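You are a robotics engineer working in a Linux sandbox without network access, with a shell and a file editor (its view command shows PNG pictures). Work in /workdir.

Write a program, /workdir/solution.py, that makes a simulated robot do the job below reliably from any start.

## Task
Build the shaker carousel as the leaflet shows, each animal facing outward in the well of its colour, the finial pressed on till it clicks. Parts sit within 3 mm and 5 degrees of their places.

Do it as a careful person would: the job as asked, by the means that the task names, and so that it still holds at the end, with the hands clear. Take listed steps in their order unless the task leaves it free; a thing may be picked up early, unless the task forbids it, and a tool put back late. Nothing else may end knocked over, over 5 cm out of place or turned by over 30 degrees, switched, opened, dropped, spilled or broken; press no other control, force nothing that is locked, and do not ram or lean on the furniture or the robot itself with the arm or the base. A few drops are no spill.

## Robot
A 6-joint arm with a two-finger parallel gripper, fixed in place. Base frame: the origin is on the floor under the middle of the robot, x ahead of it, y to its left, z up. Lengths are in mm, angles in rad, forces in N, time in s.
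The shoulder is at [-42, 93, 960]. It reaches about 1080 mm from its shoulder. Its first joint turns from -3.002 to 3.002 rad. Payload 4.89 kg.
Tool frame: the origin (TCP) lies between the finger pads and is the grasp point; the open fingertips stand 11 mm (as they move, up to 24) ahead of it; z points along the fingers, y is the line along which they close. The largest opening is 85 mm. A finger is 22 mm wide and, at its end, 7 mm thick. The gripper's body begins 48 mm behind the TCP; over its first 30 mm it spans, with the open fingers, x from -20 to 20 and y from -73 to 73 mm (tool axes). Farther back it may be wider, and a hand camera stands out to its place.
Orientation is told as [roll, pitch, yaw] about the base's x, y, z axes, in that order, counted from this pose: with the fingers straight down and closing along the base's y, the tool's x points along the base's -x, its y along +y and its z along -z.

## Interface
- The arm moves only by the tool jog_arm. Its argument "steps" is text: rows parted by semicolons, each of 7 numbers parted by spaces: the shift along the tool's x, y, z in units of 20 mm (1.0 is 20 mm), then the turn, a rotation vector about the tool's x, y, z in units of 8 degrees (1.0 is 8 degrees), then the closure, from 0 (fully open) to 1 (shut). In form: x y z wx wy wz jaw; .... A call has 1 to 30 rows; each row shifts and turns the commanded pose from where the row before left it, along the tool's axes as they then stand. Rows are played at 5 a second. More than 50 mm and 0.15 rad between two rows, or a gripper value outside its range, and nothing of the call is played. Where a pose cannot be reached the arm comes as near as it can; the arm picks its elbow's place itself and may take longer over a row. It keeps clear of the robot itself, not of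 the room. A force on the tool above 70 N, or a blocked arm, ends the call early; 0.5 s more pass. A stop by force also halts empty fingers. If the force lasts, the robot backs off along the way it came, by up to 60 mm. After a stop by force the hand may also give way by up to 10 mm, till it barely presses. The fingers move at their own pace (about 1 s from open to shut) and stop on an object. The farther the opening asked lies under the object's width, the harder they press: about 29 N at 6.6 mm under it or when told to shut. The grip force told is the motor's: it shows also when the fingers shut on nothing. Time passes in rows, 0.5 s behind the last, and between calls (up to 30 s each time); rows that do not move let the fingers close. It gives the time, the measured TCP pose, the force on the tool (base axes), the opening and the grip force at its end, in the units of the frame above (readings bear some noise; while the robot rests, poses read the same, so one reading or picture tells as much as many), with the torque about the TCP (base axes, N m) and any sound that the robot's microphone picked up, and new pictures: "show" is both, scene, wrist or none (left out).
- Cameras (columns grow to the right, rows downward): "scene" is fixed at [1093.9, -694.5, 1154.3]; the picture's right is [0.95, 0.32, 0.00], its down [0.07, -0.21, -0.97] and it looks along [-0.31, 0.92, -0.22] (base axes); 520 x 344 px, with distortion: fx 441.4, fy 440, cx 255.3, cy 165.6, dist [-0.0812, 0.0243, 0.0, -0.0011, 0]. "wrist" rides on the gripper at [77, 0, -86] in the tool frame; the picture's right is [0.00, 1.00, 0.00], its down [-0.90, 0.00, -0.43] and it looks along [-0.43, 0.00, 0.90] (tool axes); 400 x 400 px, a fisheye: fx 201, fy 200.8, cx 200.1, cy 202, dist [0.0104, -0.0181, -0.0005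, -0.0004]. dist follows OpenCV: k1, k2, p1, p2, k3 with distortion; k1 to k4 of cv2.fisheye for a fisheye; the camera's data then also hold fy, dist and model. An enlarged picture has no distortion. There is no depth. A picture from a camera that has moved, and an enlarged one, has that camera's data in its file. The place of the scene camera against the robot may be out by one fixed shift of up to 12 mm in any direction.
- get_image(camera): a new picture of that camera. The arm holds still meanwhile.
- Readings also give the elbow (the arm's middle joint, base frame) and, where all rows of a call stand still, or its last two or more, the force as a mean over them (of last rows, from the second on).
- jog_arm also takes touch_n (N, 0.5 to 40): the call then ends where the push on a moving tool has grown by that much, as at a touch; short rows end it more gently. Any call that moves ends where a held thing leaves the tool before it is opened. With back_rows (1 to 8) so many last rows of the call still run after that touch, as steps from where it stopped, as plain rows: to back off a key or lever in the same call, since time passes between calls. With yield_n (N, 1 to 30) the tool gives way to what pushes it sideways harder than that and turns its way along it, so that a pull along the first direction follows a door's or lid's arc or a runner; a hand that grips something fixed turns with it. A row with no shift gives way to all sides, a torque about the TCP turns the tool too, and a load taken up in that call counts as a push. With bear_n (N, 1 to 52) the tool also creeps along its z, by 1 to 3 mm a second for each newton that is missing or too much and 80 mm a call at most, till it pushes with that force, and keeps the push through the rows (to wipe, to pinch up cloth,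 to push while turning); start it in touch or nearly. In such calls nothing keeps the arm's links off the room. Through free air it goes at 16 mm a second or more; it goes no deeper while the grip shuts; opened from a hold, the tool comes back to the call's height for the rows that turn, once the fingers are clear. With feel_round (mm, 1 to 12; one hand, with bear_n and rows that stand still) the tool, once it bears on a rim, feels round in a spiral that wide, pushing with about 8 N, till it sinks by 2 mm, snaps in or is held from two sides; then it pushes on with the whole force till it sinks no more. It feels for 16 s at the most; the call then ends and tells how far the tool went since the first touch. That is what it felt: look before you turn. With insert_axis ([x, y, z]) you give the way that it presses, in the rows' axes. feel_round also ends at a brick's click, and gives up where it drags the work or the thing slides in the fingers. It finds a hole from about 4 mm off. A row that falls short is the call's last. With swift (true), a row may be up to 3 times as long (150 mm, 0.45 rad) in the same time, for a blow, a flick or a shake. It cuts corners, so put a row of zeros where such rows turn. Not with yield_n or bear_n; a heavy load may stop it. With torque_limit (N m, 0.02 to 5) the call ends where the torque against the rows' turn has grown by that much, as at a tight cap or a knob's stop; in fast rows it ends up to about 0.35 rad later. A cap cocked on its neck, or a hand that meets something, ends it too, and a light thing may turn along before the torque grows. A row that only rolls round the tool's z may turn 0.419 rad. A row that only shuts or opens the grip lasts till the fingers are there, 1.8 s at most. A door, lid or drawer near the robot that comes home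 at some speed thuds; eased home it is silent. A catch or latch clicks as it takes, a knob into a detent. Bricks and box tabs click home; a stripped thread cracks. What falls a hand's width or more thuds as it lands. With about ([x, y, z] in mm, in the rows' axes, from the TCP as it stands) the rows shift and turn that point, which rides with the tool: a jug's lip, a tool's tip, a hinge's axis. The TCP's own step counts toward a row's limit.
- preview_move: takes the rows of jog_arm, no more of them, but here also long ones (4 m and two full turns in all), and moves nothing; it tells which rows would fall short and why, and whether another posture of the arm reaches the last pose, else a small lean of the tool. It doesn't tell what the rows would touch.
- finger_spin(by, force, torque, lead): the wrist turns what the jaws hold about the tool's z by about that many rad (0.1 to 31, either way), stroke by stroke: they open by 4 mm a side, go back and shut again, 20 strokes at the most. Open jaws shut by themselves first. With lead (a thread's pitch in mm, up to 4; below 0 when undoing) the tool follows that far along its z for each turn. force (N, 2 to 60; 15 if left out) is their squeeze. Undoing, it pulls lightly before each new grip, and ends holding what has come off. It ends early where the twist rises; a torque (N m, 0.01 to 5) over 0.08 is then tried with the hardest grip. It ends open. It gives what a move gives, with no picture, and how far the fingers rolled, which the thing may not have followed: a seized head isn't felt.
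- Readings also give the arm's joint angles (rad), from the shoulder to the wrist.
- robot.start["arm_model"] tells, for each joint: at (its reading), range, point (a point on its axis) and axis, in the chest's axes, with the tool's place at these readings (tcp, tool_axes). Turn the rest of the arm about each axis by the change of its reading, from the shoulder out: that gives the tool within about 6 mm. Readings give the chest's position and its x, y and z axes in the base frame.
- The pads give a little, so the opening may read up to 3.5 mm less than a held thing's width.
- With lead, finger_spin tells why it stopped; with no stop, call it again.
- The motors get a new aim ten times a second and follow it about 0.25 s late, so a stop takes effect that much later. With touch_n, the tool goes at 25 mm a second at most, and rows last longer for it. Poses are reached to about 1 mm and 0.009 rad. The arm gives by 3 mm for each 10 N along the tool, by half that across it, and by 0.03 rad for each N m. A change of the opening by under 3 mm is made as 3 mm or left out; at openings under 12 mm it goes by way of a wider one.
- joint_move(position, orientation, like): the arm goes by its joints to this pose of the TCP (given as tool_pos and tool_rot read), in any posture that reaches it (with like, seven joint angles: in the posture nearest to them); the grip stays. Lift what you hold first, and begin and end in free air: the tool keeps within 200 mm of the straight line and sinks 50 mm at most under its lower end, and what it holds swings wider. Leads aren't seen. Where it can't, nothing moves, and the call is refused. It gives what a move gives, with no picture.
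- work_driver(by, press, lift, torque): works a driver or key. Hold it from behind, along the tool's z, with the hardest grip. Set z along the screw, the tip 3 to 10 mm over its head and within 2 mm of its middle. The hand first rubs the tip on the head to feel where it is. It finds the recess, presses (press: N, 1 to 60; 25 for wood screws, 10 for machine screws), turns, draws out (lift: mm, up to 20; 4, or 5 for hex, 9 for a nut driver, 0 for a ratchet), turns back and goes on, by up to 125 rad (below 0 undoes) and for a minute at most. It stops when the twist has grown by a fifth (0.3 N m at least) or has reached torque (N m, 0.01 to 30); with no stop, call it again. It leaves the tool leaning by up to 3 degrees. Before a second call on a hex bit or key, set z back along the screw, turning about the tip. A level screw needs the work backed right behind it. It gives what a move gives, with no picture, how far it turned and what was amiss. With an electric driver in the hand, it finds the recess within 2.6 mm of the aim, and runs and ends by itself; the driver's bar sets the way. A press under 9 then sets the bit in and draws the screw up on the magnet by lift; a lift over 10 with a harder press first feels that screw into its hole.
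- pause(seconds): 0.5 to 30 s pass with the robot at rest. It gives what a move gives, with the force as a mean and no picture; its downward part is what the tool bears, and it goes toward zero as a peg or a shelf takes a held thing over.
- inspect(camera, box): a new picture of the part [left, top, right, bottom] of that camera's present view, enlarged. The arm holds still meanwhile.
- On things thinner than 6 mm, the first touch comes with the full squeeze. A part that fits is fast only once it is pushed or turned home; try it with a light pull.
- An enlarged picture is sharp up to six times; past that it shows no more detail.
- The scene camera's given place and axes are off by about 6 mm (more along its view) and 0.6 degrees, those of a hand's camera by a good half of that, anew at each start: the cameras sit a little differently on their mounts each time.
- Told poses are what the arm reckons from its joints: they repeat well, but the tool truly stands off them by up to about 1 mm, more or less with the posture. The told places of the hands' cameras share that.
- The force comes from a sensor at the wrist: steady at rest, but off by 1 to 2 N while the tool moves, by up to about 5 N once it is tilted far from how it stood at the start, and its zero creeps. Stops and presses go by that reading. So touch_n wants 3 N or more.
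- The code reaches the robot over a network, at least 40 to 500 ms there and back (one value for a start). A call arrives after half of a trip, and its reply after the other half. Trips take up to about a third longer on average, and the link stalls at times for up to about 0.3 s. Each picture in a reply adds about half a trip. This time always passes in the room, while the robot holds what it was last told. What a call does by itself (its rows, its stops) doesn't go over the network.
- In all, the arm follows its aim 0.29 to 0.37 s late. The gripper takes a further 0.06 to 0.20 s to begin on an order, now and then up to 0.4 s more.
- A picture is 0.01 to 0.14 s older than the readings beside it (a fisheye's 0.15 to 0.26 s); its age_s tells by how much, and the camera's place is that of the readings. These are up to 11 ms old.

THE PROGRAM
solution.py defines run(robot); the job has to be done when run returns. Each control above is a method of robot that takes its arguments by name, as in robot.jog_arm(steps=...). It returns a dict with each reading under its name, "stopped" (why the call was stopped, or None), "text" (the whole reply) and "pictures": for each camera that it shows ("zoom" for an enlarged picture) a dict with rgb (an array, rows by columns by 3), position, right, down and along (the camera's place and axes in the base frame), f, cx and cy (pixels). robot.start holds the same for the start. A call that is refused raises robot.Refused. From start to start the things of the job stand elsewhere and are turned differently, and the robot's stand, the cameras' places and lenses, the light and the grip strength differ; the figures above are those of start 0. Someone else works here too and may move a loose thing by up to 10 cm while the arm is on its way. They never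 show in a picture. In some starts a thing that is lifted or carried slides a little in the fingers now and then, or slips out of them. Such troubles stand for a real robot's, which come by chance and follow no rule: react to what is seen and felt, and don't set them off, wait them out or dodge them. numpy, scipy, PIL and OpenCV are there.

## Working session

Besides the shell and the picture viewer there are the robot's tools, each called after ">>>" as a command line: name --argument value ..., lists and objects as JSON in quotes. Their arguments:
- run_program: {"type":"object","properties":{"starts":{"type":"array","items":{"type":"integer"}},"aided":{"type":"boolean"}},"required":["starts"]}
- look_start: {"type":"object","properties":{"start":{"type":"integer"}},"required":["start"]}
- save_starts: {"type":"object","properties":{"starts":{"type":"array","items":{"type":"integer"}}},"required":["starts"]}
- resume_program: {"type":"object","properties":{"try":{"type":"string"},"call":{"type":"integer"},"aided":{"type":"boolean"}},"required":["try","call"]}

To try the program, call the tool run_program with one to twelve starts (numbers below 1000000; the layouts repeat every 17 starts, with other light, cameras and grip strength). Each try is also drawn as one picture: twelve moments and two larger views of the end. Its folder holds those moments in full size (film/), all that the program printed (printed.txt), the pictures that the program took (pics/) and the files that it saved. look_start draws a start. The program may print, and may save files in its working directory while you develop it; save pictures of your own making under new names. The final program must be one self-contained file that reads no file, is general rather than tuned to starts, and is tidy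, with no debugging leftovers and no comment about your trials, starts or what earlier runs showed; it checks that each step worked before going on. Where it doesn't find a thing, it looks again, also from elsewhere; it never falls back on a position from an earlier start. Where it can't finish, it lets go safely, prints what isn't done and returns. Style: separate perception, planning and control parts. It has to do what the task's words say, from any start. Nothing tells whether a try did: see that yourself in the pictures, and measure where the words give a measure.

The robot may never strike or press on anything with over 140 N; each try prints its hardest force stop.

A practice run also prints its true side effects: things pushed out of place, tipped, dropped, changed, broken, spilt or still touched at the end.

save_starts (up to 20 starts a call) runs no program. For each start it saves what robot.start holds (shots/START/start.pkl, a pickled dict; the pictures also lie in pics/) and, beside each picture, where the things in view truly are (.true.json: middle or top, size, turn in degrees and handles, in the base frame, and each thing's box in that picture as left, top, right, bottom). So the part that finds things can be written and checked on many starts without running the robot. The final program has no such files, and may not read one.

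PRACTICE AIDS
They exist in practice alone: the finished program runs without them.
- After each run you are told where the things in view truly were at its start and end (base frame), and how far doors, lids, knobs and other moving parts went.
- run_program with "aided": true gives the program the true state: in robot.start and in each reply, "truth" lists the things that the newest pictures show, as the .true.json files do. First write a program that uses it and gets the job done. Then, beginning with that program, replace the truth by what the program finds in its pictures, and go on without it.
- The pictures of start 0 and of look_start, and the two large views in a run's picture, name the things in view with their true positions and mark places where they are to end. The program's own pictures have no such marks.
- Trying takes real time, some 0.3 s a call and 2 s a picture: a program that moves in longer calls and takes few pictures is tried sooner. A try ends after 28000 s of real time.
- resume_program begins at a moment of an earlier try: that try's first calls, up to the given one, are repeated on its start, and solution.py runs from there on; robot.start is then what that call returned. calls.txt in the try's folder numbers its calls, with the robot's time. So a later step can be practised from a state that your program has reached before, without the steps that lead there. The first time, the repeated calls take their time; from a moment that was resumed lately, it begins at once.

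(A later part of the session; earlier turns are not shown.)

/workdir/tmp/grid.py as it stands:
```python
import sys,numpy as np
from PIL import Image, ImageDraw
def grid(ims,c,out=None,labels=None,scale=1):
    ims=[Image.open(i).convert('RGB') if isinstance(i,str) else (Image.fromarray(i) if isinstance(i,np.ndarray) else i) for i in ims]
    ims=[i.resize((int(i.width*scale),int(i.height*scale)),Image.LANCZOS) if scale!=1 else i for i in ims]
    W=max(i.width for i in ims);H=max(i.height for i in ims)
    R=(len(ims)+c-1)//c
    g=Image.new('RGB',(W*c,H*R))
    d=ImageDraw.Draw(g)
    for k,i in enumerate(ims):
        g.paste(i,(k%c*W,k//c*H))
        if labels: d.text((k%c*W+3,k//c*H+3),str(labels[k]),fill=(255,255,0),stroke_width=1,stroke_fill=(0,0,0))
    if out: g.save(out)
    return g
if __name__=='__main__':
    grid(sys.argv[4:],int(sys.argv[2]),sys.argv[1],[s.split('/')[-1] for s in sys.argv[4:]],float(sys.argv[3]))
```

```bash
cd /workdir; cat dev/p6b_builder.py dev/harness.py; cat dev/lg dev/sh dev/res dev/ed.py
```

```text
# ======================================================================================================
# The job: building
# ======================================================================================================

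class Builder:
    """Takes the parts one after another and puts them in their places."""

    HOVER = 18.0                        # over its pin or well, where a load is measured for the last time
    PATIENCE = 10                       # attempts at one part after which the job is given up

    def __init__(self, robot):
        self.bench, self.arm = Bench(USUAL_TABLE_HEIGHT), Arm(robot)
        self.planner = Planner(Linkage(robot.start), self.bench)
        self.pilot, self.eye = Pilot(self.arm, self.planner), Eye(robot, self.arm)
        self.scout = Scout(self.pilot, self.eye, robot.start["pictures"]["scene"])

    def headroom(self, tool, top):
        """How far the hand must rise from a pose to be clear above a height."""
        return top + 15 - apply(tool, hand(round(self.arm.opening)).skin)[:, 2].min()

    def pick(self, part, transfer):
        arm, bench = self.arm, self.bench
        arm.set_opening(transfer.opening)
        tool, top = bench.poses[part] @ transfer.grasp, bench.points([part])[:, 2].max()
        lookout = raised(tool, self.headroom(tool, max(top, bench.height + 100)))
        self.pilot.travel(self.planner.aloft(lookout, 0))
        self.scout.confirm(part)
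        tool = bench.poses[part] @ transfer.grasp
        if not (arm.follow([raised(tool, self.headroom(tool, top))], speed=100)
                and arm.follow([tool], speed=25, touch_n=6)):
            bench.forget(part)
            raise Trouble(f"the fingers met something at the {part.name}")
        arm.set_opening(0)
        pose = bench.poses[part]
        load = Load(part, inverse(arm.pose) @ pose, transfer.opening, shifted(arm.pose, -place_of(part, pose)))
        bench.forget(part)
        if not arm.is_holding:
            raise Trouble(f"the fingers did not close on the {part.name}")
        self.pilot.load = load
        if not arm.follow([raised(arm.aim, 30)], speed=50, rest=1):
            self.pilot.check_load()
            raise Trouble(f"the {part.name} did not come free")
        self.scout.measure_load()

    def goal_for_load(self, *targets):
        """The best goal of the first of these targets where the load can be put as it is held."""
        load = self.pilot.load
        roll = self.planner.linkage.solve(self.arm.aim)[0][3]
        for target in targets:
            goal, _ = self.planner.best_goal(load.part, Transfer(inverse(load.pose), load.opening), target, roll)
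            if goal is not None:
                return goal
        raise Trouble(f"the {load.part.name} cannot be put there as it is held")

    def line_up(self):
        """Brings the load just over its seat and measures both. Returns the tool's pose for seating it, or
        None if the carousel is not as it was."""
        arm, bench, load, part = self.arm, self.bench, self.pilot.load, self.pilot.load.part
        guide = FOOT if part is LARGE_TRAY else part.carrier
        if self.planner.in_the_way(part):
            raise Trouble(f"something is in the way of the {part.name}")
        twist = inverse(bench.seat(part)) @ self.goal_for_load(self.planner.seat_of(part))
        if part.is_disc and not self.scout.measure_built(guide, self.scout.look_at(guide, 15)):
            return None
        seated = bench.seat(part) @ twist @ inverse(load.pose)
        camera_below_seat = (bench.seat(part) - seated @ self.eye.mount.pose)[2, 3]
        self.pilot.travel(raised(seated, max(part.lead_in + self.HOVER, camera_below_seat)))
        around = apply(bench.seat(part), (95 if guide is FOOT else 50) * circle(12) @ np.eye(3)[:2])
        view = self.eye.close_up(np.vstack([apply(arm.pose @ load.pose, part.shape.skin), around]), 8)
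        if not self.scout.holds_as_before(view):
            self.scout.measure_load()
        if not part.is_disc and not self.scout.measure_built(guide, view):
            return None
        return bench.seat(part) @ twist @ inverse(load.pose)

    def insert(self, seated, feel):
        """Lowers the load onto its pin or into its well, feeling for it if it catches; tells whether it went in."""
        arm, part = self.arm, self.pilot.load.part

        def height():
            return arm.pose[2, 3] - seated[2, 3]

        def lower(*stages):
            for level, speed in stages:
                way = seated[2, 3] + level - arm.aim[2, 3]
                if way < 0 and not arm.follow([raised(arm.aim, way)], speed=speed, touch_n=3.5):
                    self.pilot.check_load()
                    return False
            return True

        if not arm.follow([raised(seated, max(height(), part.lead_in + 10))], [raised(seated, part.lead_in + 4)],
                          speed=25, touch_n=5):
            self.pilot.check_load()
        arm.has_heard_click = False
        home, tolerance = -0.5 if part.is_animal else -2.5, 5.5 if part is FINIAL else 3.5
        if not lower((max(part.lead_in - 4, home), 5), (3, 15), (home, 5)) and height() > tolerance - 1:
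            arm.feel_for_hole(feel)
            lower((3, 15), (home, 5))
        if height() > tolerance:
            arm.follow([raised(arm.aim, part.lead_in + self.HOVER - height())], speed=25)
            self.pilot.check_load()
            return False
        if part is FINIAL and not arm.has_heard_click:
            arm.follow([raised(arm.aim, -12)], speed=5, touch_n=30)
        return True

    def press_finial(self):
        """Presses the finial, which sits on its pin, from above with the shut fingers."""
        arm, top = self.arm, apply(self.bench.poses[FINIAL], FINIAL.shape.height * UP)
        tool = frame(top + fingertip(0) * UP, tool_axes(self.planner.linkage.bearing(top) - np.pi / 2))
        arm.set_opening(0)
        self.pilot.travel(raised(tool, 20))
        arm.follow([raised(tool, -18)], speed=8, touch_n=40)
        arm.follow([raised(tool, 30)], speed=50)
        arm.set_opening(60)
        if not arm.has_heard_click:
            raise Trouble("the finial has not clicked")

    def let_go(self):
        """Opens the fingers and rises clear of the part."""
        arm, bench, load = self.arm, self.bench, self.pilot.load
        bench.poses[load.part], self.pilot.load = arm.pose @ load.pose, None
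        arm.set_opening(load.opening)
        rise = self.headroom(arm.aim, bench.points([load.part])[:, 2].max())
        arm.follow([raised(arm.aim, rise)], speed=60, rest=1)

    def check(self, part):
        """Counts a part as built if it is seen to sit right, from above or else from the side."""
        bench, scout = self.bench, self.scout
        bench.built.append(part)
        seen = part is not FINIAL and scout.sits_right(part, self.eye.close_up(bench.points([part]), 30), 3.3)
        if not (seen or scout.finds_seated(part, 3.3)):
            bench.built.remove(part)
            raise Trouble(f"the {part.name} does not sit right")

    def set_down(self):
        """Stands the load on a free place of the table, or else lays it down as it lay before."""
        arm, load = self.arm, self.pilot.load
        goal = self.goal_for_load(*(self.planner.parking_for(load.part, arm.pose[:3, 3], attitude)
                                    for attitude in (np.eye(4), load.taken_at @ load.pose)))
        self.pilot.travel(raised(goal @ inverse(load.pose), 40))
        try:
            self.scout.measure_load()
        except Trouble as trouble:
            print(f"Setting it down as it is: {trouble}.")
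        tool = goal @ inverse(load.pose)
        if arm.follow([raised(tool, 25)], [raised(tool, 5)], speed=25, touch_n=4):
            arm.follow([raised(tool, -6)], speed=6, touch_n=4)
        self.pilot.check_load()
        self.let_go()
        self.bench.poses[load.part] = goal
        if not self.scout.identify(load.part):
            self.bench.forget(load.part)

    def move_aside(self, parts):
        """Takes the first of these parts that can be taken to a free place; upright if it can be."""
        for part in parts:
            pose = self.bench.poses[part]
            place = place_of(part, pose)
            for attitude in (np.eye(4), shifted(pose, -place)):
                transfer = self.planner.transfer(part, self.planner.parking_for(part, place, attitude))
                if transfer:
                    self.pick(part, transfer)
                    return self.set_down()
        raise Trouble(f"the {parts[0].name} cannot be taken")

    def add(self, part):
        """Puts a part in its place, or does what that needs first."""
        planner = self.planner
        if planner.in_the_way(part):
            return self.move_aside(planner.in_the_way(part))
        transfer = planner.transfer(part, planner.seat_of(part))
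        if transfer is None:
            return self.move_aside([part, *planner.neighbours(part)])
        self.pick(part, transfer)
        for feel in (4, 6, 8):
            seated = self.line_up()
            if seated is None:
                self.scout.find_carousel()
            elif self.insert(seated, feel):
                break
        else:
            raise Trouble(f"the {part.name} does not go in")
        self.let_go()
        self.check(part)
        self.scout.is_fresh = False

    def free_hand(self):
        """After a setback: stands what is held on the table, or opens the fingers and rises."""
        if self.pilot.load and self.arm.is_holding:
            return self.set_down()
        self.pilot.load = None
        self.arm.set_opening(max(self.arm.opening + 12 * self.arm.is_holding, 40))
        self.arm.follow([raised(self.arm.aim, max(self.headroom(self.arm.aim, self.bench.height + 110), 0))], speed=80)

    def recover(self, trouble):
        """Frees the hand and looks at everything again."""
        self.free_hand()
        if self.bench.built:
            if isinstance(trouble, Mishap):
                self.scout.review()
            self.scout.take_stock(self.scout.sweep())

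    def to_do(self):
        return [part for part in PARTS if part not in self.bench.built]

    def advance(self):
        """Does the next step of the job; tells whether the job is done."""
        part = next(iter(self.to_do()), None)
        if part is FOOT:
            self.scout.begin()
        elif part in self.bench.loose() and not self.bench.missing():
            self.add(part)
        elif part:
            self.scout.take_stock(self.scout.sweep())
            if part not in self.bench.poses:
                raise Trouble(f"the {part.name} is not to be seen")
            self.add(part)
        elif not self.arm.has_heard_click:
            self.press_finial()
        else:
            self.scout.review()
            return not self.to_do()
        return False

    def build(self):
        """Works through the steps, trying again after setbacks; tells whether the job is done."""
        attempts, trouble = Counter(), None
        while attempts[len(self.to_do())] < self.PATIENCE:
            attempts[len(self.to_do())] += 1
            try:
                if trouble:
                    self.recover(trouble)
                    trouble = None
                if self.advance():
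                    return True
            except Exception as error:
                print(f"Setback: {error}.")
                trouble = trouble if isinstance(trouble, Mishap) else error
        return False

    def withdraw(self):
        """Leaves the hand empty, open and high above the table."""
        try:
            if self.pilot.load:
                self.free_hand()
        except Trouble:
            self.arm.follow([raised(self.arm.aim, -300)], speed=25, touch_n=4)
        self.arm.set_opening(self.pilot.load.opening if self.pilot.load else FULL_OPENING)
        self.arm.follow([self.planner.aloft(self.arm.aim, self.bench.height + 400)], speed=100)


def run(robot):
    builder = Builder(robot)
    done = builder.build()
    builder.withdraw()
    if done:
        print("The carousel is built and the finial has clicked.")
    else:
        left = [f"the {part.name}" for part in builder.to_do()] or ["the finial's click and the last check"]
        print(f"Not done: {', '.join(left)}.")


# ---- development harness (not part of the final program) ----
import pickle, time, traceback, sys, os, base64, zlib
_L=dict(log=[],states=[]);_T=open('log.txt','w');_B=[None];_N=[0];_pend=[]
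def _say(*a):
    _T.write(f"[{_N[0]:3d} p{len(_L['log'])-1} {time.process_time():4.0f}s] "+' '.join(str(x) for x in a)+'\n');_T.flush()
_print=print
def print(*a):
    e=sys.exc_info()[1]
    if e is not None and not isinstance(e,Trouble):_say('EXC',traceback.format_exc()[-900:]);_print('EXC',repr(e))
    if e is None:_say('PRINT',*a)
    _print(*a)
def _snap():
    b=_B[0];ld=b.pilot.load
    return dict(poses={p.name:q.copy() for p,q in b.bench.poses.items()},load=ld and (ld.part.name,ld.pose.copy()),built=[p.name for p in b.bench.built],height=b.bench.height)
def _settle():
    while _pend:_pend.pop()['after']=_snap()
class _R:
    def __init__(s,r):s.r=r;s.start=r.start;s.Refused=r.Refused;s.truth=None
    def __getattr__(s,n):
        def f(**k):
            _settle();_N[0]+=1
            out=getattr(s.r,n)(**k);s.truth=out.get('truth')
            if n!='inspect':
                o=' '.join(f'{a}={b}' for a,b in k.items() if a not in('steps','insert_axis'))
                extra=[l for l in out['text'].split('\n') if l.split(':')[0] not in('time_s','tool_pos','tool_rot','force','wrist_torque','grip_width','gripper_force','joint angles','elbow','chest position','chest axes','truth','mean force',"joints allow a turn about the tool's z of")]
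                _say(n,k.get('steps','').count(';')+1,o or '',out['tool_pos'],'F',out['force'],'w',out['grip_width'],' | '.join(extra).replace('the force on the tool changed by as much as was asked','TOUCH').replace("; the commanded pose now lies on the row's line, as far along as the tool got",' (line)').replace('; the commanded pose is now the measured one',' (meas)').replace('the tool went since the first touch','went')[:300])
            return out
        return f
_pic=Eye.picture
def _picture(s,box):
    v=_pic(s,box);fr=sys._getframe(2);tag=fr.f_code.co_name+':'+getattr(fr.f_locals.get('part') or getattr(fr.f_locals.get('load'),'part',None),'name','')
    e=dict(tag=tag,jpg=cv2.imencode('.jpg',v.rgb,[1,97,cv2.IMWRITE_JPEG_SAMPLING_FACTOR,cv2.IMWRITE_JPEG_SAMPLING_FACTOR_444])[1],f=v.focal,c=v.centre,tool=v.tool,opening=v.opening,truth=s.robot.truth,call=_N[0],before=_snap())
    v.index=len(_L['log']);_L['log'].append(e);_pend.append(e);_say('picture',tag);return v
Eye.picture=_picture
_depth=[0]
def _wrapfit(name):
    f=globals()[name]
    def g(shape,pose,*a,**k):
        _depth[0]+=1
        try:r=f(shape,pose,*a,**k)
        finally:_depth[0]-=1
        if not _depth[0]:
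            p0=min(pose,key=lambda q:norm((q-r.pose)[:3].ravel()*np.tile([30,30,30,1],3))) if isinstance(pose,list) else pose;d=inverse(p0)@r.pose
            _say('  ',name,sys._getframe(1).f_code.co_name,getattr(sys._getframe(1).f_locals.get('part'),'name',''),f'sup {r.support:.2f} at',r.pose[:3,3].round(1),'d',(r.pose[:3,3]-p0[:3,3]).round(1),'rot',np.degrees(turn_vector(d[:3,:3])).round(1))
        return r
    globals()[name]=g
_wrapfit('track');_wrapfit('refine');_wrapfit('search')
_tr=Planner.transfer
def _transfer(s,part,*a):
    t=_tr(s,part,*a)
    _say('transfer',part.name,t and (f'lean {np.degrees(np.arccos(-t.grasp[2,2])):.0f} dir {np.degrees(azimuth(t.grasp[:3,1]))-90:.0f} open {t.opening}',t.grasp[:3,3].round(1).tolist()));return t
Planner.transfer=_transfer
_ti=Trouble.__init__
def _tinit(s,*a):_say('TROUBLE',*a);Exception.__init__(s,*a)
Trouble.__init__=_tinit
_add=Builder.add
def _add2(s,part):
    _say('=== add',part.name);b=s.bench
    _L['states'].append(dict(_snap(),call=_N[0],part=part.name,aim=s.arm.aim,closure=s.arm.closure,strangers=b.strangers,hue=b.hue,views={p.name:v.index for p,v in b.views.items()},sights=[x.view.index for x in b.chart.sights]))
    return _add(s,part)
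Builder.add=_add2
_sr=Scout.sits_right
def _sr2(s,part,view,deg):
    r=_sr(s,part,view,deg);off=inverse(s.bench.seat(part))@s.bench.poses[part]
    _say('  CHECK',part.name,r,off[:3,3].round(1),np.degrees([tilt_of(off),yaw_of(off)]).round(1));return r
Scout.sits_right=_sr2
RESUME=None
def _restore(b,robot):
    D=pickle.loads(base64.b64decode(_BLOB));S=[x for x in D['states'] if x['call']==RESUME[1]][0];P={p.name:p for p in PARTS}
    b.eye.mount.told,b.eye.mount.pose=D['told'],D['cal'];_L['log']+=D['log'];_N[0]=S['call']
    def V(i):
        e=D['log'][i];v=View(dict(rgb=cv2.imdecode(e['jpg'],1),f=e['f'],cx=e['c'][0],cy=e['c'][1]),e['tool'],b.eye.mount,e['opening']);v.index=i;return v
    n=b.bench;n.height,n.hue=S['height'],S['hue'];n.draw_chart([V(i) for i in S['sights']]);n.strangers=S['strangers']
    n.poses={P[k]:q for k,q in S['poses'].items()};n.built=[P[k] for k in S['built']];n.views={P[k]:V(i) for k,i in S['views'].items()}
    b.arm.aim,b.arm.closure=S['aim'],S['closure']
_run=run;_bi=Builder.__init__
def _binit(s,r):
    _bi(s,r);_B[0]=s
    if RESUME:_restore(s,r)
Builder.__init__=_binit
def run(robot):
    r=_R(robot)
    if RESUME:
        D=pickle.loads(base64.b64decode(_BLOB));r.start=dict(D['start'],**{k:v for k,v in robot.start.items() if k!='pictures'});r.start['pictures']=D['pictures']
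    try:_run(r)
    except Exception:print(traceback.format_exc()[-500:])
    b=_B[0];_settle();_L.update(told=b.eye.mount.told,cal=b.eye.mount.pose,truth=r.start.get('truth'),start={k:v for k,v in r.start.items() if k!='pictures'},pictures={c:{k:v for k,v in p.items() if k!='rgb'} for c,p in r.start['pictures'].items()},end=_snap())
    pickle.dump(_L,open('log.pkl','wb'))
#!/bin/bash
# lg run [from-pattern] [lines]
f=$(ls -d /workdir/runs/$1*|head -1)/log.txt
awk -v p="${2:-.}" '$0~p{s=1} s' $f | grep -Ev "jog_arm [0-9]+  \[.* w [0-9.]+ $" | grep -v "] picture" | sed -e 's/ \+/ /g' -e 's/^\[ */[/' -e 's/ [0-9]*s\]/]/' -e 's/\(search\|refine\|track\) //' | head -${3:-60} | cut -c1-${4:-190}
#!/usr/bin/env python3
import sys;sys.path.insert(0,'/workdir/dev')
from d import *
a=sys.argv;idx=[int(x) for x in a[2].split(',')]
show(load(a[1]),idx,sc=float(a[3]) if len(a)>3 else 1.2,c=min(len(idx),int(a[4]) if len(a)>4 else 4),marks=not(len(a)>5))
#!/bin/bash
# res run part [nth] : build solution.py for resuming a try at the start of a part; prints the call number
cd /workdir; r=$(basename $(ls -d runs/$1*|head -1)); c=$(grep "=== add $2" runs/$r/log.txt | sed -n "${3:-1}p" | sed 's/^\[ *\([0-9]*\).*/\1/')
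dev/build.sh dev/harness.py $4; python3 - <<P
import pickle,base64,zlib
D=pickle.load(open('runs/$r/log.pkl','rb'));S=[x for x in D['states'] if x['call']==$c][0];keep=set(S['sights'])|set(S['views'].values())
D['states']=[S];D['log']=[e if i in keep else dict(e,jpg=None,before=None,after=None,truth=None) for i,e in enumerate(D['log']) if e['call']<=$c]
s=open('solution.py').read().replace('RESUME=None',"RESUME=('$r',$c);_BLOB="+repr(base64.b64encode(pickle.dumps(D)).decode()));open('solution.py','w').write(s)
P
echo $r $c
def sub(f,a,b):
    f='/workdir/dev/'+f;s=open(f).read();assert s.count(a)==1,(f,a,s.count(a));open(f,'w').write(s.replace(a,b,1))
def between(f,a,b,new):
    f='/workdir/dev/'+f;s=open(f).read();assert s.count(a)==1,(f,a,s.count(a));i=s.index(a);j=s.index(b,i+len(a)) if b else len(s);open(f,'w').write(s[:i]+new+s[j:])
```

```bash
cd /workdir; cat dev/d.py; dev/lg 020_start35 "=== add" 70
```

```text
import pickle,sys,time,glob,os
for _f in sorted(glob.glob('/workdir/dev/p[0-9]*.py')): exec(compile(open(_f).read(),_f,'exec'))
sys.path.insert(0,'/workdir/tmp')
from grid import grid
np.set_printoptions(suppress=True,precision=2,linewidth=170)
def loadlog(run):
    D=pickle.load(open(f'/workdir/runs/{run}/log.pkl','rb'));m=Mount(D['told']);D['mount']=m;D['views']=[]
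    if 'cal' in D:m.pose=D['cal']
    for e in D['log']:
        rgb=e['rgb'] if 'rgb' in e else np.zeros((400,400,3),np.uint8) if e['jpg'] is None else cv2.imdecode(e['jpg'],1)
        v=View(dict(rgb=rgb,f=e['f'],cx=e['c'][0],cy=e['c'][1]),e['tool'],m,e['opening']);v.tag=e['tag'];v.e=e;D['views'].append(v)
    return D
def overlay(v,things,sc=2,screens=(),col=(255,255,0)):
    im=cv2.resize(v.rgb,None,fx=sc,fy=sc,interpolation=cv2.INTER_CUBIC)
    for shape,pose in things:
        for u in (v.outline(shape,pose,screens)[1]+.5)*sc-.5: cv2.circle(im,tuple(int(round(c*16)) for c in u),12,col,-1,cv2.LINE_AA,4)
    return im
RUNS=sorted(os.path.basename(p) for p in glob.glob('/workdir/runs/009_*'))
def loadold(run,c):
    cams=pickle.load(open('/workdir/tmp/cams.pkl','rb'));x=cams[c];out=[]
    told=frame([77,0,-86],np.column_stack([[0,1,0],unit([-.9028,0,-.43]),unit([-.43,0,.9028])]))
    m=Mount(told);m.pose=told@frame(x[:3],turn(x[3:]/100))
    for e in pickle.load(open(f'/workdir/runs/{run}/log.pkl','rb')):
        if 'model' in e['pic']:continue
        v=View(e['pic'],frame(e['p'],camera_pose(e['pic'])[:3,:3]@told[:3,:3].T),m,round(e['w']));v.tag=e['tag'];v.e=e;out.append(v)
    return out
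PN={p.name:p for p in PARTS}
def load(run):
    return loadlog(os.path.basename(sorted(glob.glob(f'/workdir/runs/{run}*'))[0]))
def things(v,when='after'):
    s=v.e.get(when) or v.e['before'];out={PN[k]:q for k,q in s['poses'].items()}
    if s['load']:out[PN[s['load'][0]]]=v.tool@s['load'][1]
    return out
def show(D,idx,sc=1.25,c=4,when='after',out='/workdir/tmp/a.png',marks=True):
    ims=[]
    for i in idx:
        v=D['views'][i];T=things(v,when);L=[(p.shape,q) for p,q in T.items()]
        im=cv2.resize(v.rgb,None,fx=sc,fy=sc,interpolation=cv2.INTER_CUBIC)
        for p,q in T.items() if marks else ():
            for u in (v.outline(p.shape,q,[(a.shape,b) for a,b in T.items() if a is not p])[1]+.5)*sc-.5: cv2.circle(im,tuple(int(round(c*16)) for c in u),9,(255,255,0) if p.colour[0]<1.0 else (0,0,255),-1,cv2.LINE_AA,4)
        ims.append(im)
    grid(ims,c,out,[f"{i} {D['views'][i].tag}" for i in idx])
[72 p34] === add bearing
[72 p34] transfer bearing ('lean 0 dir 38 open 58', [0.0, 0.0, 24.9])
[75 p35] confirm bearing sup 0.71 at [489.3 465.8 740.1] d [ 0.2 -0.2 -0.2] rot [ 0. -0. 0.]
[75 p35] confirm bearing sup 0.67 at [489.5 466. 739.9] d [ 0.1 0.2 -0.2] rot [ 0. 0. -0.]
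[77 p35] jog_arm 4 touch_n=6 [488.9, 466.3, 764.8] F [-0.1, -0.1, -0.1] w 58.3 
[80 p36] measure_load sup 0.56 at [489.3 466.2 769.9] d [-0.2 0.4 0.4] rot [ 0.6 -0.2 -0. ]
[81 p36] jog_arm 15 [567.7, 592.7, 894.8] F [-0.3, 0.0, -0.5] w 9.4 heard: thud | stopped in row 11: the held thing left the tool (meas)
[82 p36] TROUBLE the bearing has slipped out of the fingers
[86 p37] measure_built foot sup 0.71 at [569.5 594.8 740.2] d [ 0.2 0.1 -0.3] rot [-0.1 0. -0. ]
[109 p48] identify bearing sup 0.20 at [ 710.9 1035. 740.6] d [-16.7 -34.1 0. ] rot [-0. -0. 0.]
[109 p48] identify bearing sup 0.21 at [ 727.4 1052.8 763.7] d [ 0.5 -12.2 0.2] rot [4.3 1.8 3.1]
[111 p49] identify bearing sup 0.12 at [ 764.3 1099.4 740.6] d [36.7 30.3 -0. ] rot [-0. 0. -0.]
[111 p49] identify bearing sup 0.24 at [ 714.5 1069.8 760.8] d [-9.4 2.8 -2.8] rot [ 2.9 12.3 3.1]
[111 p49] TROUBLE the bearing cannot be looked at
[115 p50] measure_built foot sup 0.71 at [569.5 594.6 740.1] d [-0. -0.2 -0.1] rot [-0.1 0.1 -0.2]
[135 p60] TROUBLE the bearing cannot be looked at
[139 p61] measure_built foot sup 0.70 at [569.6 594.5 740.2] d [ 0.1 -0.1 0.1] rot [-0. 0. 0.2]
[159 p71] TROUBLE the bearing cannot be looked at
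[163 p72] measure_built foot sup 0.70 at [569.4 594.6 740.2] d [-0.1 0. 0.1] rot [-0. -0. 0.2]
[183 p82] TROUBLE the bearing cannot be looked at
[187 p83] measure_built foot sup 0.70 at [569.7 594.6 740.3] d [ 0.3 -0. 0.1] rot [-0. 0. 0.3]
[207 p93] TROUBLE the bearing cannot be looked at
[211 p94] measure_built foot sup 0.70 at [569.5 594.6 740.3] d [-0.1 0.1 -0. ] rot [0. 0. 0.2]
[231 p104] TROUBLE the bearing cannot be looked at
[235 p105] measure_built foot sup 0.70 at [569.5 594.5 740.2] d [-0.1 -0.2 -0.1] rot [-0. 0. 0.2]
[255 p115] TROUBLE the bearing cannot be looked at
[259 p116] measure_built foot sup 0.69 at [569.7 594.7 740.3] d [0.2 0.2 0. ] rot [-0. 0. 0.2]
[279 p126] TROUBLE the bearing cannot be looked at
[283 p127] measure_built foot sup 0.70 at [569.6 594.7 740.1] d [-0.1 0. -0.2] rot [0. 0. 0.1]
[303 p137] TROUBLE the bearing cannot be looked at
[305 p137] PRINT Not done: the bearing, the large tray, the white hen, the blue rabbit, the green owl, the pink pig, the brown bear, the black cat, the orange fox, the thick column, the smal
```

```bash
cd /workdir; sed -n '/=== add bearing/,/p38/p' runs/020_start35/log.txt | cut -c1-250; dev/sh 020_start35 35,36,37,48 1.0 4; ls runs/020_start35
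```

```text
[ 72 p34   15s] === add bearing
[ 72 p34   15s] transfer bearing ('lean 0 dir 38 open 58', [0.0, 0.0, 24.9])
[ 73 p34   15s] jog_arm 2  [197.9, 644.4, 912.7] F [0.9, 0.6, -0.1] w 58.3 
[ 74 p34   15s] jog_arm 14  [489.4, 465.4, 874.3] F [-0.1, -0.4, -0.6] w 58.3 
[ 75 p35   15s] picture confirm:bearing
[ 75 p35   15s]    track confirm bearing sup 0.71 at [489.3 465.8 740.1] d [ 0.2 -0.2 -0.2] rot [ 0. -0.  0.]
[ 75 p35   15s]    refine confirm bearing sup 0.67 at [489.5 466.  739.9] d [ 0.1  0.2 -0.2] rot [ 0.  0. -0.]
[ 76 p35   15s] jog_arm 5  [488.9, 466.5, 784.4] F [-0.4, 0.0, -0.4] w 58.3 
[ 77 p35   15s] jog_arm 4 touch_n=6 [488.9, 466.3, 764.8] F [-0.1, -0.1, -0.1] w 58.3 
[ 78 p35   15s] jog_arm 2  [489.0, 466.3, 764.8] F [-0.1, -0.1, -0.3] w 42.1 
[ 79 p35   15s] jog_arm 5  [489.0, 466.1, 794.4] F [0.0, -0.1, -1.6] w 42.1 
[ 80 p36   15s] picture measure_load:bearing
[ 80 p36   15s]    track measure_load  sup 0.56 at [489.3 466.2 769.9] d [-0.2  0.4  0.4] rot [ 0.6 -0.2 -0. ]
[ 81 p36   15s] jog_arm 15  [567.7, 592.7, 894.8] F [-0.3, 0.0, -0.5] w 9.4 heard: thud | stopped in row 11: the held thing left the tool (meas)
[ 82 p36   15s] jog_arm 2  [567.7, 592.5, 894.7] F [-0.4, -0.4, -0.2] w 0.0 
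[ 82 p36   15s] TROUBLE the bearing has slipped out of the fingers
[ 83 p36   15s] jog_arm 2  [567.7, 592.5, 894.7] F [-0.1, -0.3, -0.7] w 40.0 
[ 84 p36   15s] jog_arm 1  [567.7, 592.5, 894.7] F [-0.6, -0.3, -0.6] w 40.0 
[ 85 p36   15s] jog_arm 8  [521.7, 538.9, 940.4] F [0.5, 0.5, -0.2] w 40.0 
[ 86 p37   15s] picture look_at:foot
[ 86 p37   15s]    track measure_built foot sup 0.71 at [569.5 594.8 740.2] d [ 0.2  0.1 -0.3] rot [-0.1  0.  -0. ]
[ 87 p37   15s] jog_arm 17  [592.0, 624.4, 1080.5] F [-0.3, -0.2, -0.7] w 40.0 
[ 88 p38   15s] picture sweep:
calls.txt
film
film.png
log.pkl
log.txt
pics
printed.txt
solution.py
```

View /workdir/tmp/a.png

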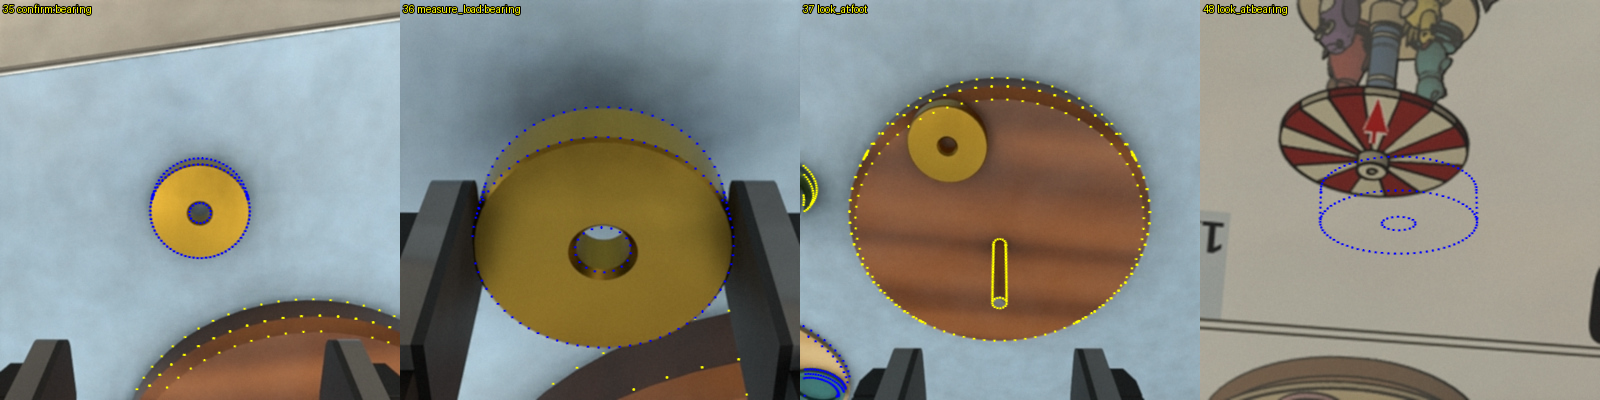

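```bash
cd /workdir; sed -n '/=== add finial/,$p' runs/020_start41/log.txt | cut -c1-230 | grep -v "picture sweep" | head -60
```

```text
[374 p107   57s] === add finial
[374 p107   57s] transfer finial ('lean 90 dir 0 open 38', [-18.2, 0.1, 14.3])
[375 p107   57s] jog_arm 2  [600.5, 101.1, 1028.8] F [0.0, 0.0, 0.2] w 38.1 
[376 p107   57s] jog_arm 20  [667.1, 491.4, 880.5] F [-0.7, -0.2, 0.8] w 38.1 
[377 p108   57s] picture confirm:finial
[377 p108   57s]    track confirm finial sup 0.57 at [652.6 483.5 750.5] d [ 0.8  0.6 -2.8] rot [0.6 1.8 0.1]
[377 p108   57s]    refine confirm finial sup 0.49 at [652.  482.9 753.2] d [ 0.  -0.2 -0.4] rot [-0.5 -1.7 -0.1]
[378 p108   57s] jog_arm 4  [666.6, 492.7, 804.4] F [-0.6, -0.5, 0.9] w 38.1 
[379 p108   57s] jog_arm 8 touch_n=6 [667.5, 492.4, 768.7] F [-0.9, -0.2, 0.2] w 38.1 
[380 p108   57s] jog_arm 2  [667.4, 492.4, 768.7] F [-0.6, 0.3, 0.2] w 21.8 
[381 p108   57s] jog_arm 5  [667.0, 492.3, 798.8] F [-0.7, -0.3, -0.4] w 21.8 
[382 p109   57s] picture measure_load:finial
[382 p109   57s]    track measure_load  sup 0.59 at [652.9 483.4 782.4] d [ 1.4  0.5 -0.9] rot [0.4 2.1 0. ]
[383 p109   58s] jog_arm 30  [583.7, 108.6, 1074.6] F [3.5, 1.8, -1.4] w 21.8 
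[384 p109   58s] jog_arm 1  [583.8, 108.6, 1074.5] F [3.3, 1.7, -1.3] w 21.8 
[385 p110   58s] picture line_up:finial
[385 p110   58s]    track holds_as_before  sup 0.55 at [ 603.2  100.8 1062.8] d [ 1.  -0.5  0.8] rot [-0.2  0.3 -0. ]
[385 p110   59s]    track measure_built canopy sup 0.41 at [598.4 102.4 956.1] d [-1.3  1.5 -0.1] rot [  0.1  -0.1 -10.2]
[386 p110   59s] jog_arm 18 touch_n=5 [580.8, 113.1, 1017.9] F [3.3, 0.7, -0.9] w 21.8 
[387 p110   59s] jog_arm 9 touch_n=3.5 [580.4, 113.1, 1014.4] F [3.4, 1.0, 0.4] w 21.8 stopped in row 7: TOUCH (line)
[388 p110   59s] jog_arm 2  [580.4, 113.0, 1014.4] F [3.4, 1.0, 0.2] w 21.8 
[389 p110   59s] jog_arm 10 bear_n=8 feel_round=4 [577.1, 115.4, 1008.3] F [2.8, 1.3, 1.5] w 22.1 went: [-3.5, 2.5, -6.0] | stopped in row 10: it sank and bears again, or is held from two sides (meas)
[390 p110   59s] jog_arm 1 touch_n=3.5 [577.0, 115.3, 1008.2] F [2.9, 1.8, 0.8] w 22.1 stopped in row 1: TOUCH (line)
[391 p110   59s] jog_arm 2  [577.0, 115.3, 1008.2] F [2.9, 1.8, 0.7] w 22.1 
[392 p110   59s] jog_arm 13 touch_n=30 [576.2, 115.3, 1000.7] F [2.4, 1.7, 13.7] w 22.1 
[393 p110   59s] jog_arm 2  [576.2, 115.4, 1000.9] F [2.5, 1.3, -0.7] w 38.4 
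[394 p110   59s] jog_arm 9  [576.4, 115.4, 1087.7] F [3.4, 1.7, -0.4] w 38.4 heard: thud, thud
[395 p110   59s] jog_arm 17  [557.5, 97.2, 1118.9] F [0.4, 0.4, 0.0] w 38.4 
[396 p111   59s] picture look_at:finial
[396 p111   59s]    track sits_right finial sup 0.13 at [598.9  98.1 991.1] d [ 0.5 -4.3  0. ] rot [ 0.   0.  -0.2]
[396 p111   59s]   CHECK finial False [ 3.5  4.1 -1.8] [   3.  -134.8]
[397 p111   59s] jog_arm 16  [579.0, 138.1, 1118.7] F [-0.4, -0.5, -0.3] w 38.4 
[398 p112   59s] picture look_at:finial
[398 p112   59s]    track sits_right finial sup 0.10 at [597.9 102.3 991.1] d [-0.6 -0.   0. ] rot [ 0.   0.  -0.3]
[398 p112   59s]   CHECK finial False [ 3.5  4.1 -1.8] [   3.  -134.8]
[398 p112   59s] TROUBLE the finial does not sit right
[399 p112   59s] jog_arm 2  [579.0, 138.1, 1118.8] F [-0.3, -0.5, 0.1] w 38.4 
[400 p112   59s] jog_arm 1  [579.0, 138.1, 1118.8] F [-0.5, -0.5, 0.2] w 38.4 
[401 p112   59s] jog_arm 15  [877.5, -60.0, 1079.6] F [-0.3, 0.0, 0.7] w 38.4 
[403 p113   59s] jog_arm 10  [744.1, 88.1, 1081.0] F [0.5, -0.5, 0.3] w 38.4 
[405 p114   59s] jog_arm 10  [837.1, 263.4, 1079.9] F [-0.1, -0.7, 0.2] w 38.4 
[407 p115   59s] jog_arm 10  [657.1, 347.4, 1079.8] F [0.7, -0.5, 0.0] w 38.4 
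[409 p116   59s] jog_arm 10  [672.0, 545.1, 1080.6] F [0.0, -0.3, 0.4] w 38.4 
[411 p117   59s] jog_arm 10  [475.3, 552.1, 1080.8] F [-0.2, 0.3, 0.8] w 38.4 
[413 p118   60s] jog_arm 10  [411.8, 740.6, 1079.8] F [0.0, -0.4, 0.6] w 38.4 
[415 p119   60s] jog_arm 30  [726.5, -185.2, 1076.4] F [0.1, 0.4, 0.5] w 38.4 
[416 p119   60s] jog_arm 2  [726.6, -185.1, 1076.5] F [0.3, 0.2, 0.6] w 38.4 
[418 p120   60s] jog_arm 10  [789.0, -373.8, 1079.9] F [0.2, 0.0, 0.3] w 38.4 
[420 p121   60s] jog_arm 10  [600.1, -430.0, 1079.9] F [0.6, -0.4, 0.3] w 38.4 
[422 p122   60s] jog_arm 10  [587.7, -628.3, 1081.0] F [-0.3, -0.2, -0.1] w 38.4 
[424 p123   60s] jog_arm 11  [389.3, -605.7, 1081.2] F [0.7, -0.1, 0.5] w 38.4 
[426 p124   63s] jog_arm 26  [567.9, 125.7, 1112.8] F [1.3, 0.0, 0.0] w 38.4 
[427 p125   63s] picture look_at:finial
[427 p125   63s]    search identify finial sup 0.20 at [595.7 108.6 988.7] d [2.8 3.7 0. ] rot [-0. -0. -0.]
[427 p125   63s]    search identify finial sup 0.37 at [ 614.    87.1 1001.7] d [  7.9 -25.4  -0.1] rot [-15.4 -10.5  -2.5]
[428 p125   63s] jog_arm 16  [555.4, 74.1, 1136.0] F [1.0, 0.9, -0.5] w 38.4 
[429 p126   63s] picture look_at:finial
[429 p126   63s]    search identify finial sup 0.22 at [593.3  95.5 988.7] d [ 0.4 -9.5  0. ] rot [-0.  0. -0.]
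[429 p126   64s]    search identify finial sup 0.39 at [ 611.2  117.6 1001.9] d [ 5.1 20.2  0.2] rot [12.1 -4.2  2.9]
[430 p126   64s] jog_arm 22  [1009.0, -322.0, 920.9] F [1.0, 0.4, -0.6] w 38.4 
```

```bash
cd /workdir; sed -n '/=== add finial/,$p' runs/020_start43/log.txt | cut -c1-330 | grep -v "picture sweep" | head -50
```

```text
[417 p125   59s] === add finial
[417 p125   59s] transfer finial ('lean 90 dir 0 open 38', [-18.0, -0.0, 14.3])
[418 p125   59s] jog_arm 2  [570.1, 452.4, 1030.3] F [-0.3, 1.3, -1.1] w 38.4 
[419 p125   59s] jog_arm 18  [333.1, 692.3, 879.3] F [2.0, 0.5, -0.5] w 38.4 
[420 p126   59s] picture confirm:finial
[420 p126   59s]    track confirm finial sup 0.58 at [318.8 684.5 750.3] d [ 1.   0.5 -2.4] rot [-1.3  2.5 -0.2]
[420 p126   59s]    refine confirm finial sup 0.50 at [318.1 684.2 752.7] d [-0.1 -0.  -0.4] rot [ 0.3 -1.5  0.1]
[421 p126   59s] jog_arm 4  [333.1, 692.6, 803.4] F [1.5, 0.6, 0.1] w 38.4 
[422 p126   59s] jog_arm 8 touch_n=6 [333.3, 692.4, 767.3] F [1.1, 0.1, -0.3] w 38.4 
[423 p126   59s] jog_arm 2  [333.3, 692.4, 767.5] F [1.5, -0.1, 0.2] w 21.6 
[424 p126   59s] jog_arm 5  [332.8, 692.2, 797.3] F [1.7, 0.4, -1.0] w 21.6 
[425 p127   59s] picture measure_load:finial
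[425 p127   59s]    track measure_load  sup 0.57 at [318.9 684.1 781.5] d [ 1.3  0.2 -1. ] rot [-0.8  1.8 -0.1]
[426 p127   60s] jog_arm 29  [562.0, 450.2, 1069.5] F [2.1, 4.9, -2.5] w 21.6 
[427 p128   60s] picture line_up:finial
[427 p128   60s]    track holds_as_before  sup 0.57 at [ 579.9  459.  1058.3] d [0.8 0.3 0.9] rot [ 0.7  0.5 -0. ]
[427 p128   60s]    track measure_built canopy sup 0.49 at [577.4 456.9 955.5] d [ 0.8 -0.  -0.3] rot [-0.3 -0.2 -0.9]
[428 p128   60s] jog_arm 13 touch_n=5 [559.6, 449.8, 1016.9] F [1.9, 4.3, -2.1] w 21.6 
[429 p128   60s] jog_arm 9 touch_n=3.5 [559.6, 449.6, 1008.3] F [2.2, 4.5, -2.8] w 21.6 
[430 p128   60s] jog_arm 2 touch_n=3.5 [559.8, 449.6, 1005.8] F [2.4, 4.7, -0.8] w 21.6 
[431 p128   60s] jog_arm 6 touch_n=3.5 [559.9, 449.5, 1005.8] F [2.7, 4.5, -0.2] w 21.6 stopped in row 4: TOUCH (line)
[432 p128   60s] jog_arm 2  [559.9, 449.5, 1005.8] F [2.7, 4.2, -0.9] w 21.6 
[433 p128   60s] jog_arm 13 touch_n=30 [559.4, 448.8, 1000.9] F [2.2, 3.5, 16.1] w 22.1 heard: snap
[434 p128   60s] jog_arm 2  [559.3, 448.7, 1001.1] F [1.6, 4.6, -2.4] w 38.4 
[435 p128   60s] jog_arm 9  [560.3, 449.8, 1081.1] F [2.3, 4.8, -2.5] w 38.4 
[436 p128   61s] jog_arm 16  [537.6, 465.9, 1112.0] F [1.4, -0.4, -0.9] w 38.4 
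[437 p129   61s] picture look_at:finial
[437 p129   61s]    track sits_right finial sup 0.62 at [578.4 457.5 990.5] d [ 1.1  0.5 -0. ] rot [ 0.  -0.1  1.8]
[437 p129   61s]   CHECK finial True [ 1.2 -0.  -0. ] [0.1 1.7]
[438 p129   63s] jog_arm 18  [535.6, 353.1, 915.2] F [-0.7, 1.8, -0.3] w 38.4 
[439 p130   63s] picture look_at:large tray
[439 p130   63s]    track measure_built large tray sup 0.56 at [576.8 456.8 769.5] d [-0.7 -0.1 -0.2] rot [ 0.1  0.  -0.1]
[440 p130   65s] jog_arm 29  [508.7, 606.8, 987.6] F [4.7, 0.0, -1.0] w 38.4 
[441 p131   65s] picture look_at:small tray
[441 p131   66s]    track measure_built small tray sup 0.50 at [577.4 457.  863.6] d [ 0.6  0.2 -0.1] rot [0.1 0.  0.3]
[442 p131   66s] jog_arm 9  [516.7, 575.8, 927.9] F [2.5, 0.8, -0.6] w 38.4 
[443 p132   66s] picture look_at:white hen
[443 p132   67s]    track measure_built large tray sup 0.52 at [577.  457.5 770.3] d [-0.4  0.5  0.6] rot [-0.1 -0.   0. ]
[443 p132   67s]    track sits_right white hen sup 0.45 at [540.8 533.4 777. ] d [ 0.6 -0.7  0.1] rot [ 0.   0.  -0.5]
[443 p132   67s]   CHECK white hen True [-0.9 -0.2  0.1] [ 0.1 -0.9]
[444 p132   67s] jog_arm 30  [574.7, 322.7, 930.6] F [-0.6, 0.8, 0.4] w 38.4 
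[445 p133   67s] picture look_at:blue rabbit
[445 p133   68s]    track measure_built large tray sup 0.52 at [577.  457.1 770. ] d [-0.  -0.4  0.2] rot [-0.  -0.1 -0. ]
[445 p133   68s]    track sits_right blue rabbit sup 0.46 at [576.3 371.5 776.6] d [-0.5 -0.6  0.3] rot [-0.1 -0.  -0. ]
[445 p133   68s]   CHECK blue rabbit True [ 0.6 -0.5  0.3] [0.1 0.6]
[446 p133   69s] jog_arm 19  [708.2, 469.8, 930.1] F [0.7, 0.4, 0.2] w 38.4 
[447 p134   69s] picture look_at:green owl
[447 p134   69s]    track measure_built large tray sup 0.51 at [577.1 457.  770.2] d [ 0.1 -0.1  0.4] rot [ 0.  -0.1 -0. ]
[447 p134   69s]    track sits_right green owl sup 0.53 at [660.4 476.3 776.7] d [0.4 0.6 0.1] rot [0.  0.  0.3]
[447 p134   69s]   CHECK green owl True [0.5 0.5 0.1] [0.  0.6]
```

```bash
cd /workdir; sed -n '/CHECK green owl True \[0.5 0.5/,$p' runs/020_start43/log.txt | cut -c1-400 | grep -v "picture " | head -50
```

```text
[447 p134   69s]   CHECK green owl True [0.5 0.5 0.1] [0.  0.6]
[448 p134   70s] jog_arm 30  [453.8, 460.2, 943.5] F [0.7, 0.3, -0.7] w 38.4 
[449 p134   70s] jog_arm 2  [454.1, 460.1, 911.6] F [0.7, 1.2, -0.1] w 38.4 
[450 p135   71s]    track measure_built large tray sup 0.51 at [576.8 457.  769.9] d [-0.3 -0.   0.2] rot [ 0.1 -0.   0.1]
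[450 p135   71s]    track sits_right pink pig sup 0.39 at [494.1 475.7 776.7] d [ 0.1 -0.2  0.2] rot [-0.1 -0.   0.6]
[450 p135   71s]   CHECK pink pig True [-0.2  0.2  0.2] [0.1 0.9]
[451 p135   72s] jog_arm 22  [662.9, 358.8, 931.8] F [0.1, 0.6, -0.1] w 38.4 
[452 p136   72s]    track measure_built large tray sup 0.51 at [576.9 457.  770.1] d [0.1 0.  0.3] rot [-0.  -0.1 -0.1]
[452 p136   72s]    track sits_right brown bear sup 0.46 at [643.3 403.3 776.7] d [ 0.1 -0.5  0.2] rot [-0.   0.   0.2]
[452 p136   72s]   CHECK brown bear True [ 0.4 -0.3  0.2] [0.  0.2]
[453 p136   73s] jog_arm 20  [659.2, 553.6, 937.9] F [1.1, 0.0, -0.4] w 38.4 
[454 p137   73s]    track measure_built large tray sup 0.50 at [577.1 457.1 769.9] d [0.2 0.1 0.1] rot [-0.  -0.   0.1]
[454 p137   73s]    track sits_right black cat sup 0.37 at [614.3 533.1 776.5] d [ 0.2 -0.5  0. ] rot [-0.1  0.1 -0.4]
[454 p137   73s]   CHECK black cat True [-0.4 -0.4  0. ] [ 0.1 -1.1]
[455 p137   74s] jog_arm 30  [658.4, 553.0, 990.5] F [1.0, -0.5, -0.5] w 38.4 out of reach, approached as far as the arm can: row 2 (row 2: joint 3 at its end (1 is at the shoulder); short by 18.0 mm and 0.0 rad)
[455 p137   74s] TROUBLE the arm was stopped on its way
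[456 p137   74s] jog_arm 2  [658.3, 552.8, 990.4] F [0.9, -0.5, -0.8] w 38.4 
[457 p137   74s] jog_arm 1  [658.3, 552.8, 990.3] F [1.0, -0.3, -0.7] w 38.4 
[458 p137   76s] jog_arm 29  [535.6, 352.8, 914.4] F [0.1, 1.3, 0.0] w 38.4 
[459 p138   76s]    track measure_built large tray sup 0.58 at [576.8 456.9 769.6] d [-0.3 -0.2 -0.1] rot [0.1 0.  0. ]
[460 p138   78s] jog_arm 29  [509.7, 607.8, 987.7] F [4.0, 0.7, -0.7] w 38.4 
[461 p139   79s]    track measure_built small tray sup 0.50 at [577.3 457.2 863.6] d [ 0.5  0.4 -0.1] rot [ 0.1  0.  -0. ]
[462 p139   79s] jog_arm 9  [516.3, 575.0, 927.8] F [1.6, 0.1, -0.9] w 38.4 
[463 p140   79s]    track measure_built large tray sup 0.51 at [577.2 457.1 770.3] d [-0.1 -0.2  0.6] rot [-0.1  0.   0. ]
[463 p140   79s]    track sits_right white hen sup 0.46 at [540.8 533.  776.9] d [ 0.5 -0.6  0.1] rot [ 0. -0.  0.]
[463 p140   79s]   CHECK white hen True [-0.8 -0.2  0.1] [ 0.  -0.9]
[464 p140   80s] jog_arm 30  [575.6, 322.3, 930.8] F [-0.3, 0.3, 0.3] w 38.4 
[465 p141   81s]    track measure_built large tray sup 0.51 at [576.6 457.1 770.2] d [-0.6  0.   0.4] rot [ 0.1 -0.   0. ]
[465 p141   81s]    track sits_right blue rabbit sup 0.47 at [576.1 371.5 776.9] d [-0.5 -0.6  0.2] rot [-0.1  0.   0.1]
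[465 p141   81s]   CHECK blue rabbit True [ 0.6 -0.5  0.2] [0.1 0.7]
[466 p141   81s] jog_arm 19  [707.2, 470.6, 930.1] F [0.6, 0.4, 0.7] w 38.4 
[467 p142   82s]    track measure_built large tray sup 0.52 at [577.2 457.  770.1] d [ 0.7 -0.1  0.3] rot [-0.  -0.1 -0.1]
[467 p142   82s]    track sits_right green owl sup 0.53 at [660.5 476.3 776.6] d [ 0.3  0.5 -0. ] rot [0.1 0.1 0.2]
[467 p142   82s]   CHECK green owl True [ 0.5  0.5 -0. ] [0.1 0.7]
[468 p142   83s] jog_arm 30  [451.4, 479.9, 1040.3] F [1.1, 0.9, 0.0] w 38.4 
[469 p142   83s] jog_arm 5  [450.9, 479.9, 911.3] F [1.4, 0.5, -0.2] w 38.4 
[470 p143   84s]    track measure_built large tray sup 0.50 at [576.7 456.9 769.9] d [-0.5 -0.1  0.2] rot [ 0.   0.1 -0.1]
[470 p143   84s]    track sits_right pink pig sup 0.45 at [494.  476.  776.6] d [ 0.1 -0.1  0.2] rot [-0.1 -0.  -1.1]
[470 p143   84s]   CHECK pink pig True [-0.1  0.   0.2] [ 0.1 -0.2]
[471 p143   84s] jog_arm 30  [681.1, 374.0, 932.2] F [1.2, 0.6, 0.1] w 38.4 
[472 p143   84s] jog_arm 1  [681.3, 374.0, 931.8] F [1.0, 0.5, 0.3] w 38.4 
[473 p144   85s]    track measure_built large tray sup 0.49 at [577.  457.1 770.2] d [0.2 0.2 0.5] rot [0.  0.1 0.1]
[473 p144   85s]    track sits_right brown bear sup 0.50 at [643.4 403.6 776.8] d [ 0.1 -0.4 -0. ] rot [0.1 0.1 0.3]
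[473 p144   85s]   CHECK brown bear True [ 0.3 -0.2 -0. ] [0.1 0.6]
[474 p144   85s] jog_arm 16  [660.7, 553.1, 938.2] F [1.0, -0.4, 0.0] w 38.4 
[475 p145   86s]    track measure_built large tray sup 0.51 at [577.2 457.1 769.9] d [ 0.3 -0.   0.1] rot [0. 0. 0.]
[475 p145   86s]    track sits_right black cat sup 0.37 at [614.3 532.9 776.3] d [ 0.1 -0.6  0. ] rot [-0.   0.1 -0.2]
[475 p145   86s]   CHECK black cat True [-0.5 -0.4  0. ] [ 0.1 -1.3]
[476 p145   86s] jog_arm 30  [660.1, 552.6, 989.2] F [1.4, 0.1, -0.6] w 38.4 out of reach, approached as far as the arm can: row 2 (row 2: joint 3 at its end (1 is at the shoulder); short by 19.0 mm and 0.0 rad)
[476 p145   86s] TROUBLE the arm was stopped on its way
```

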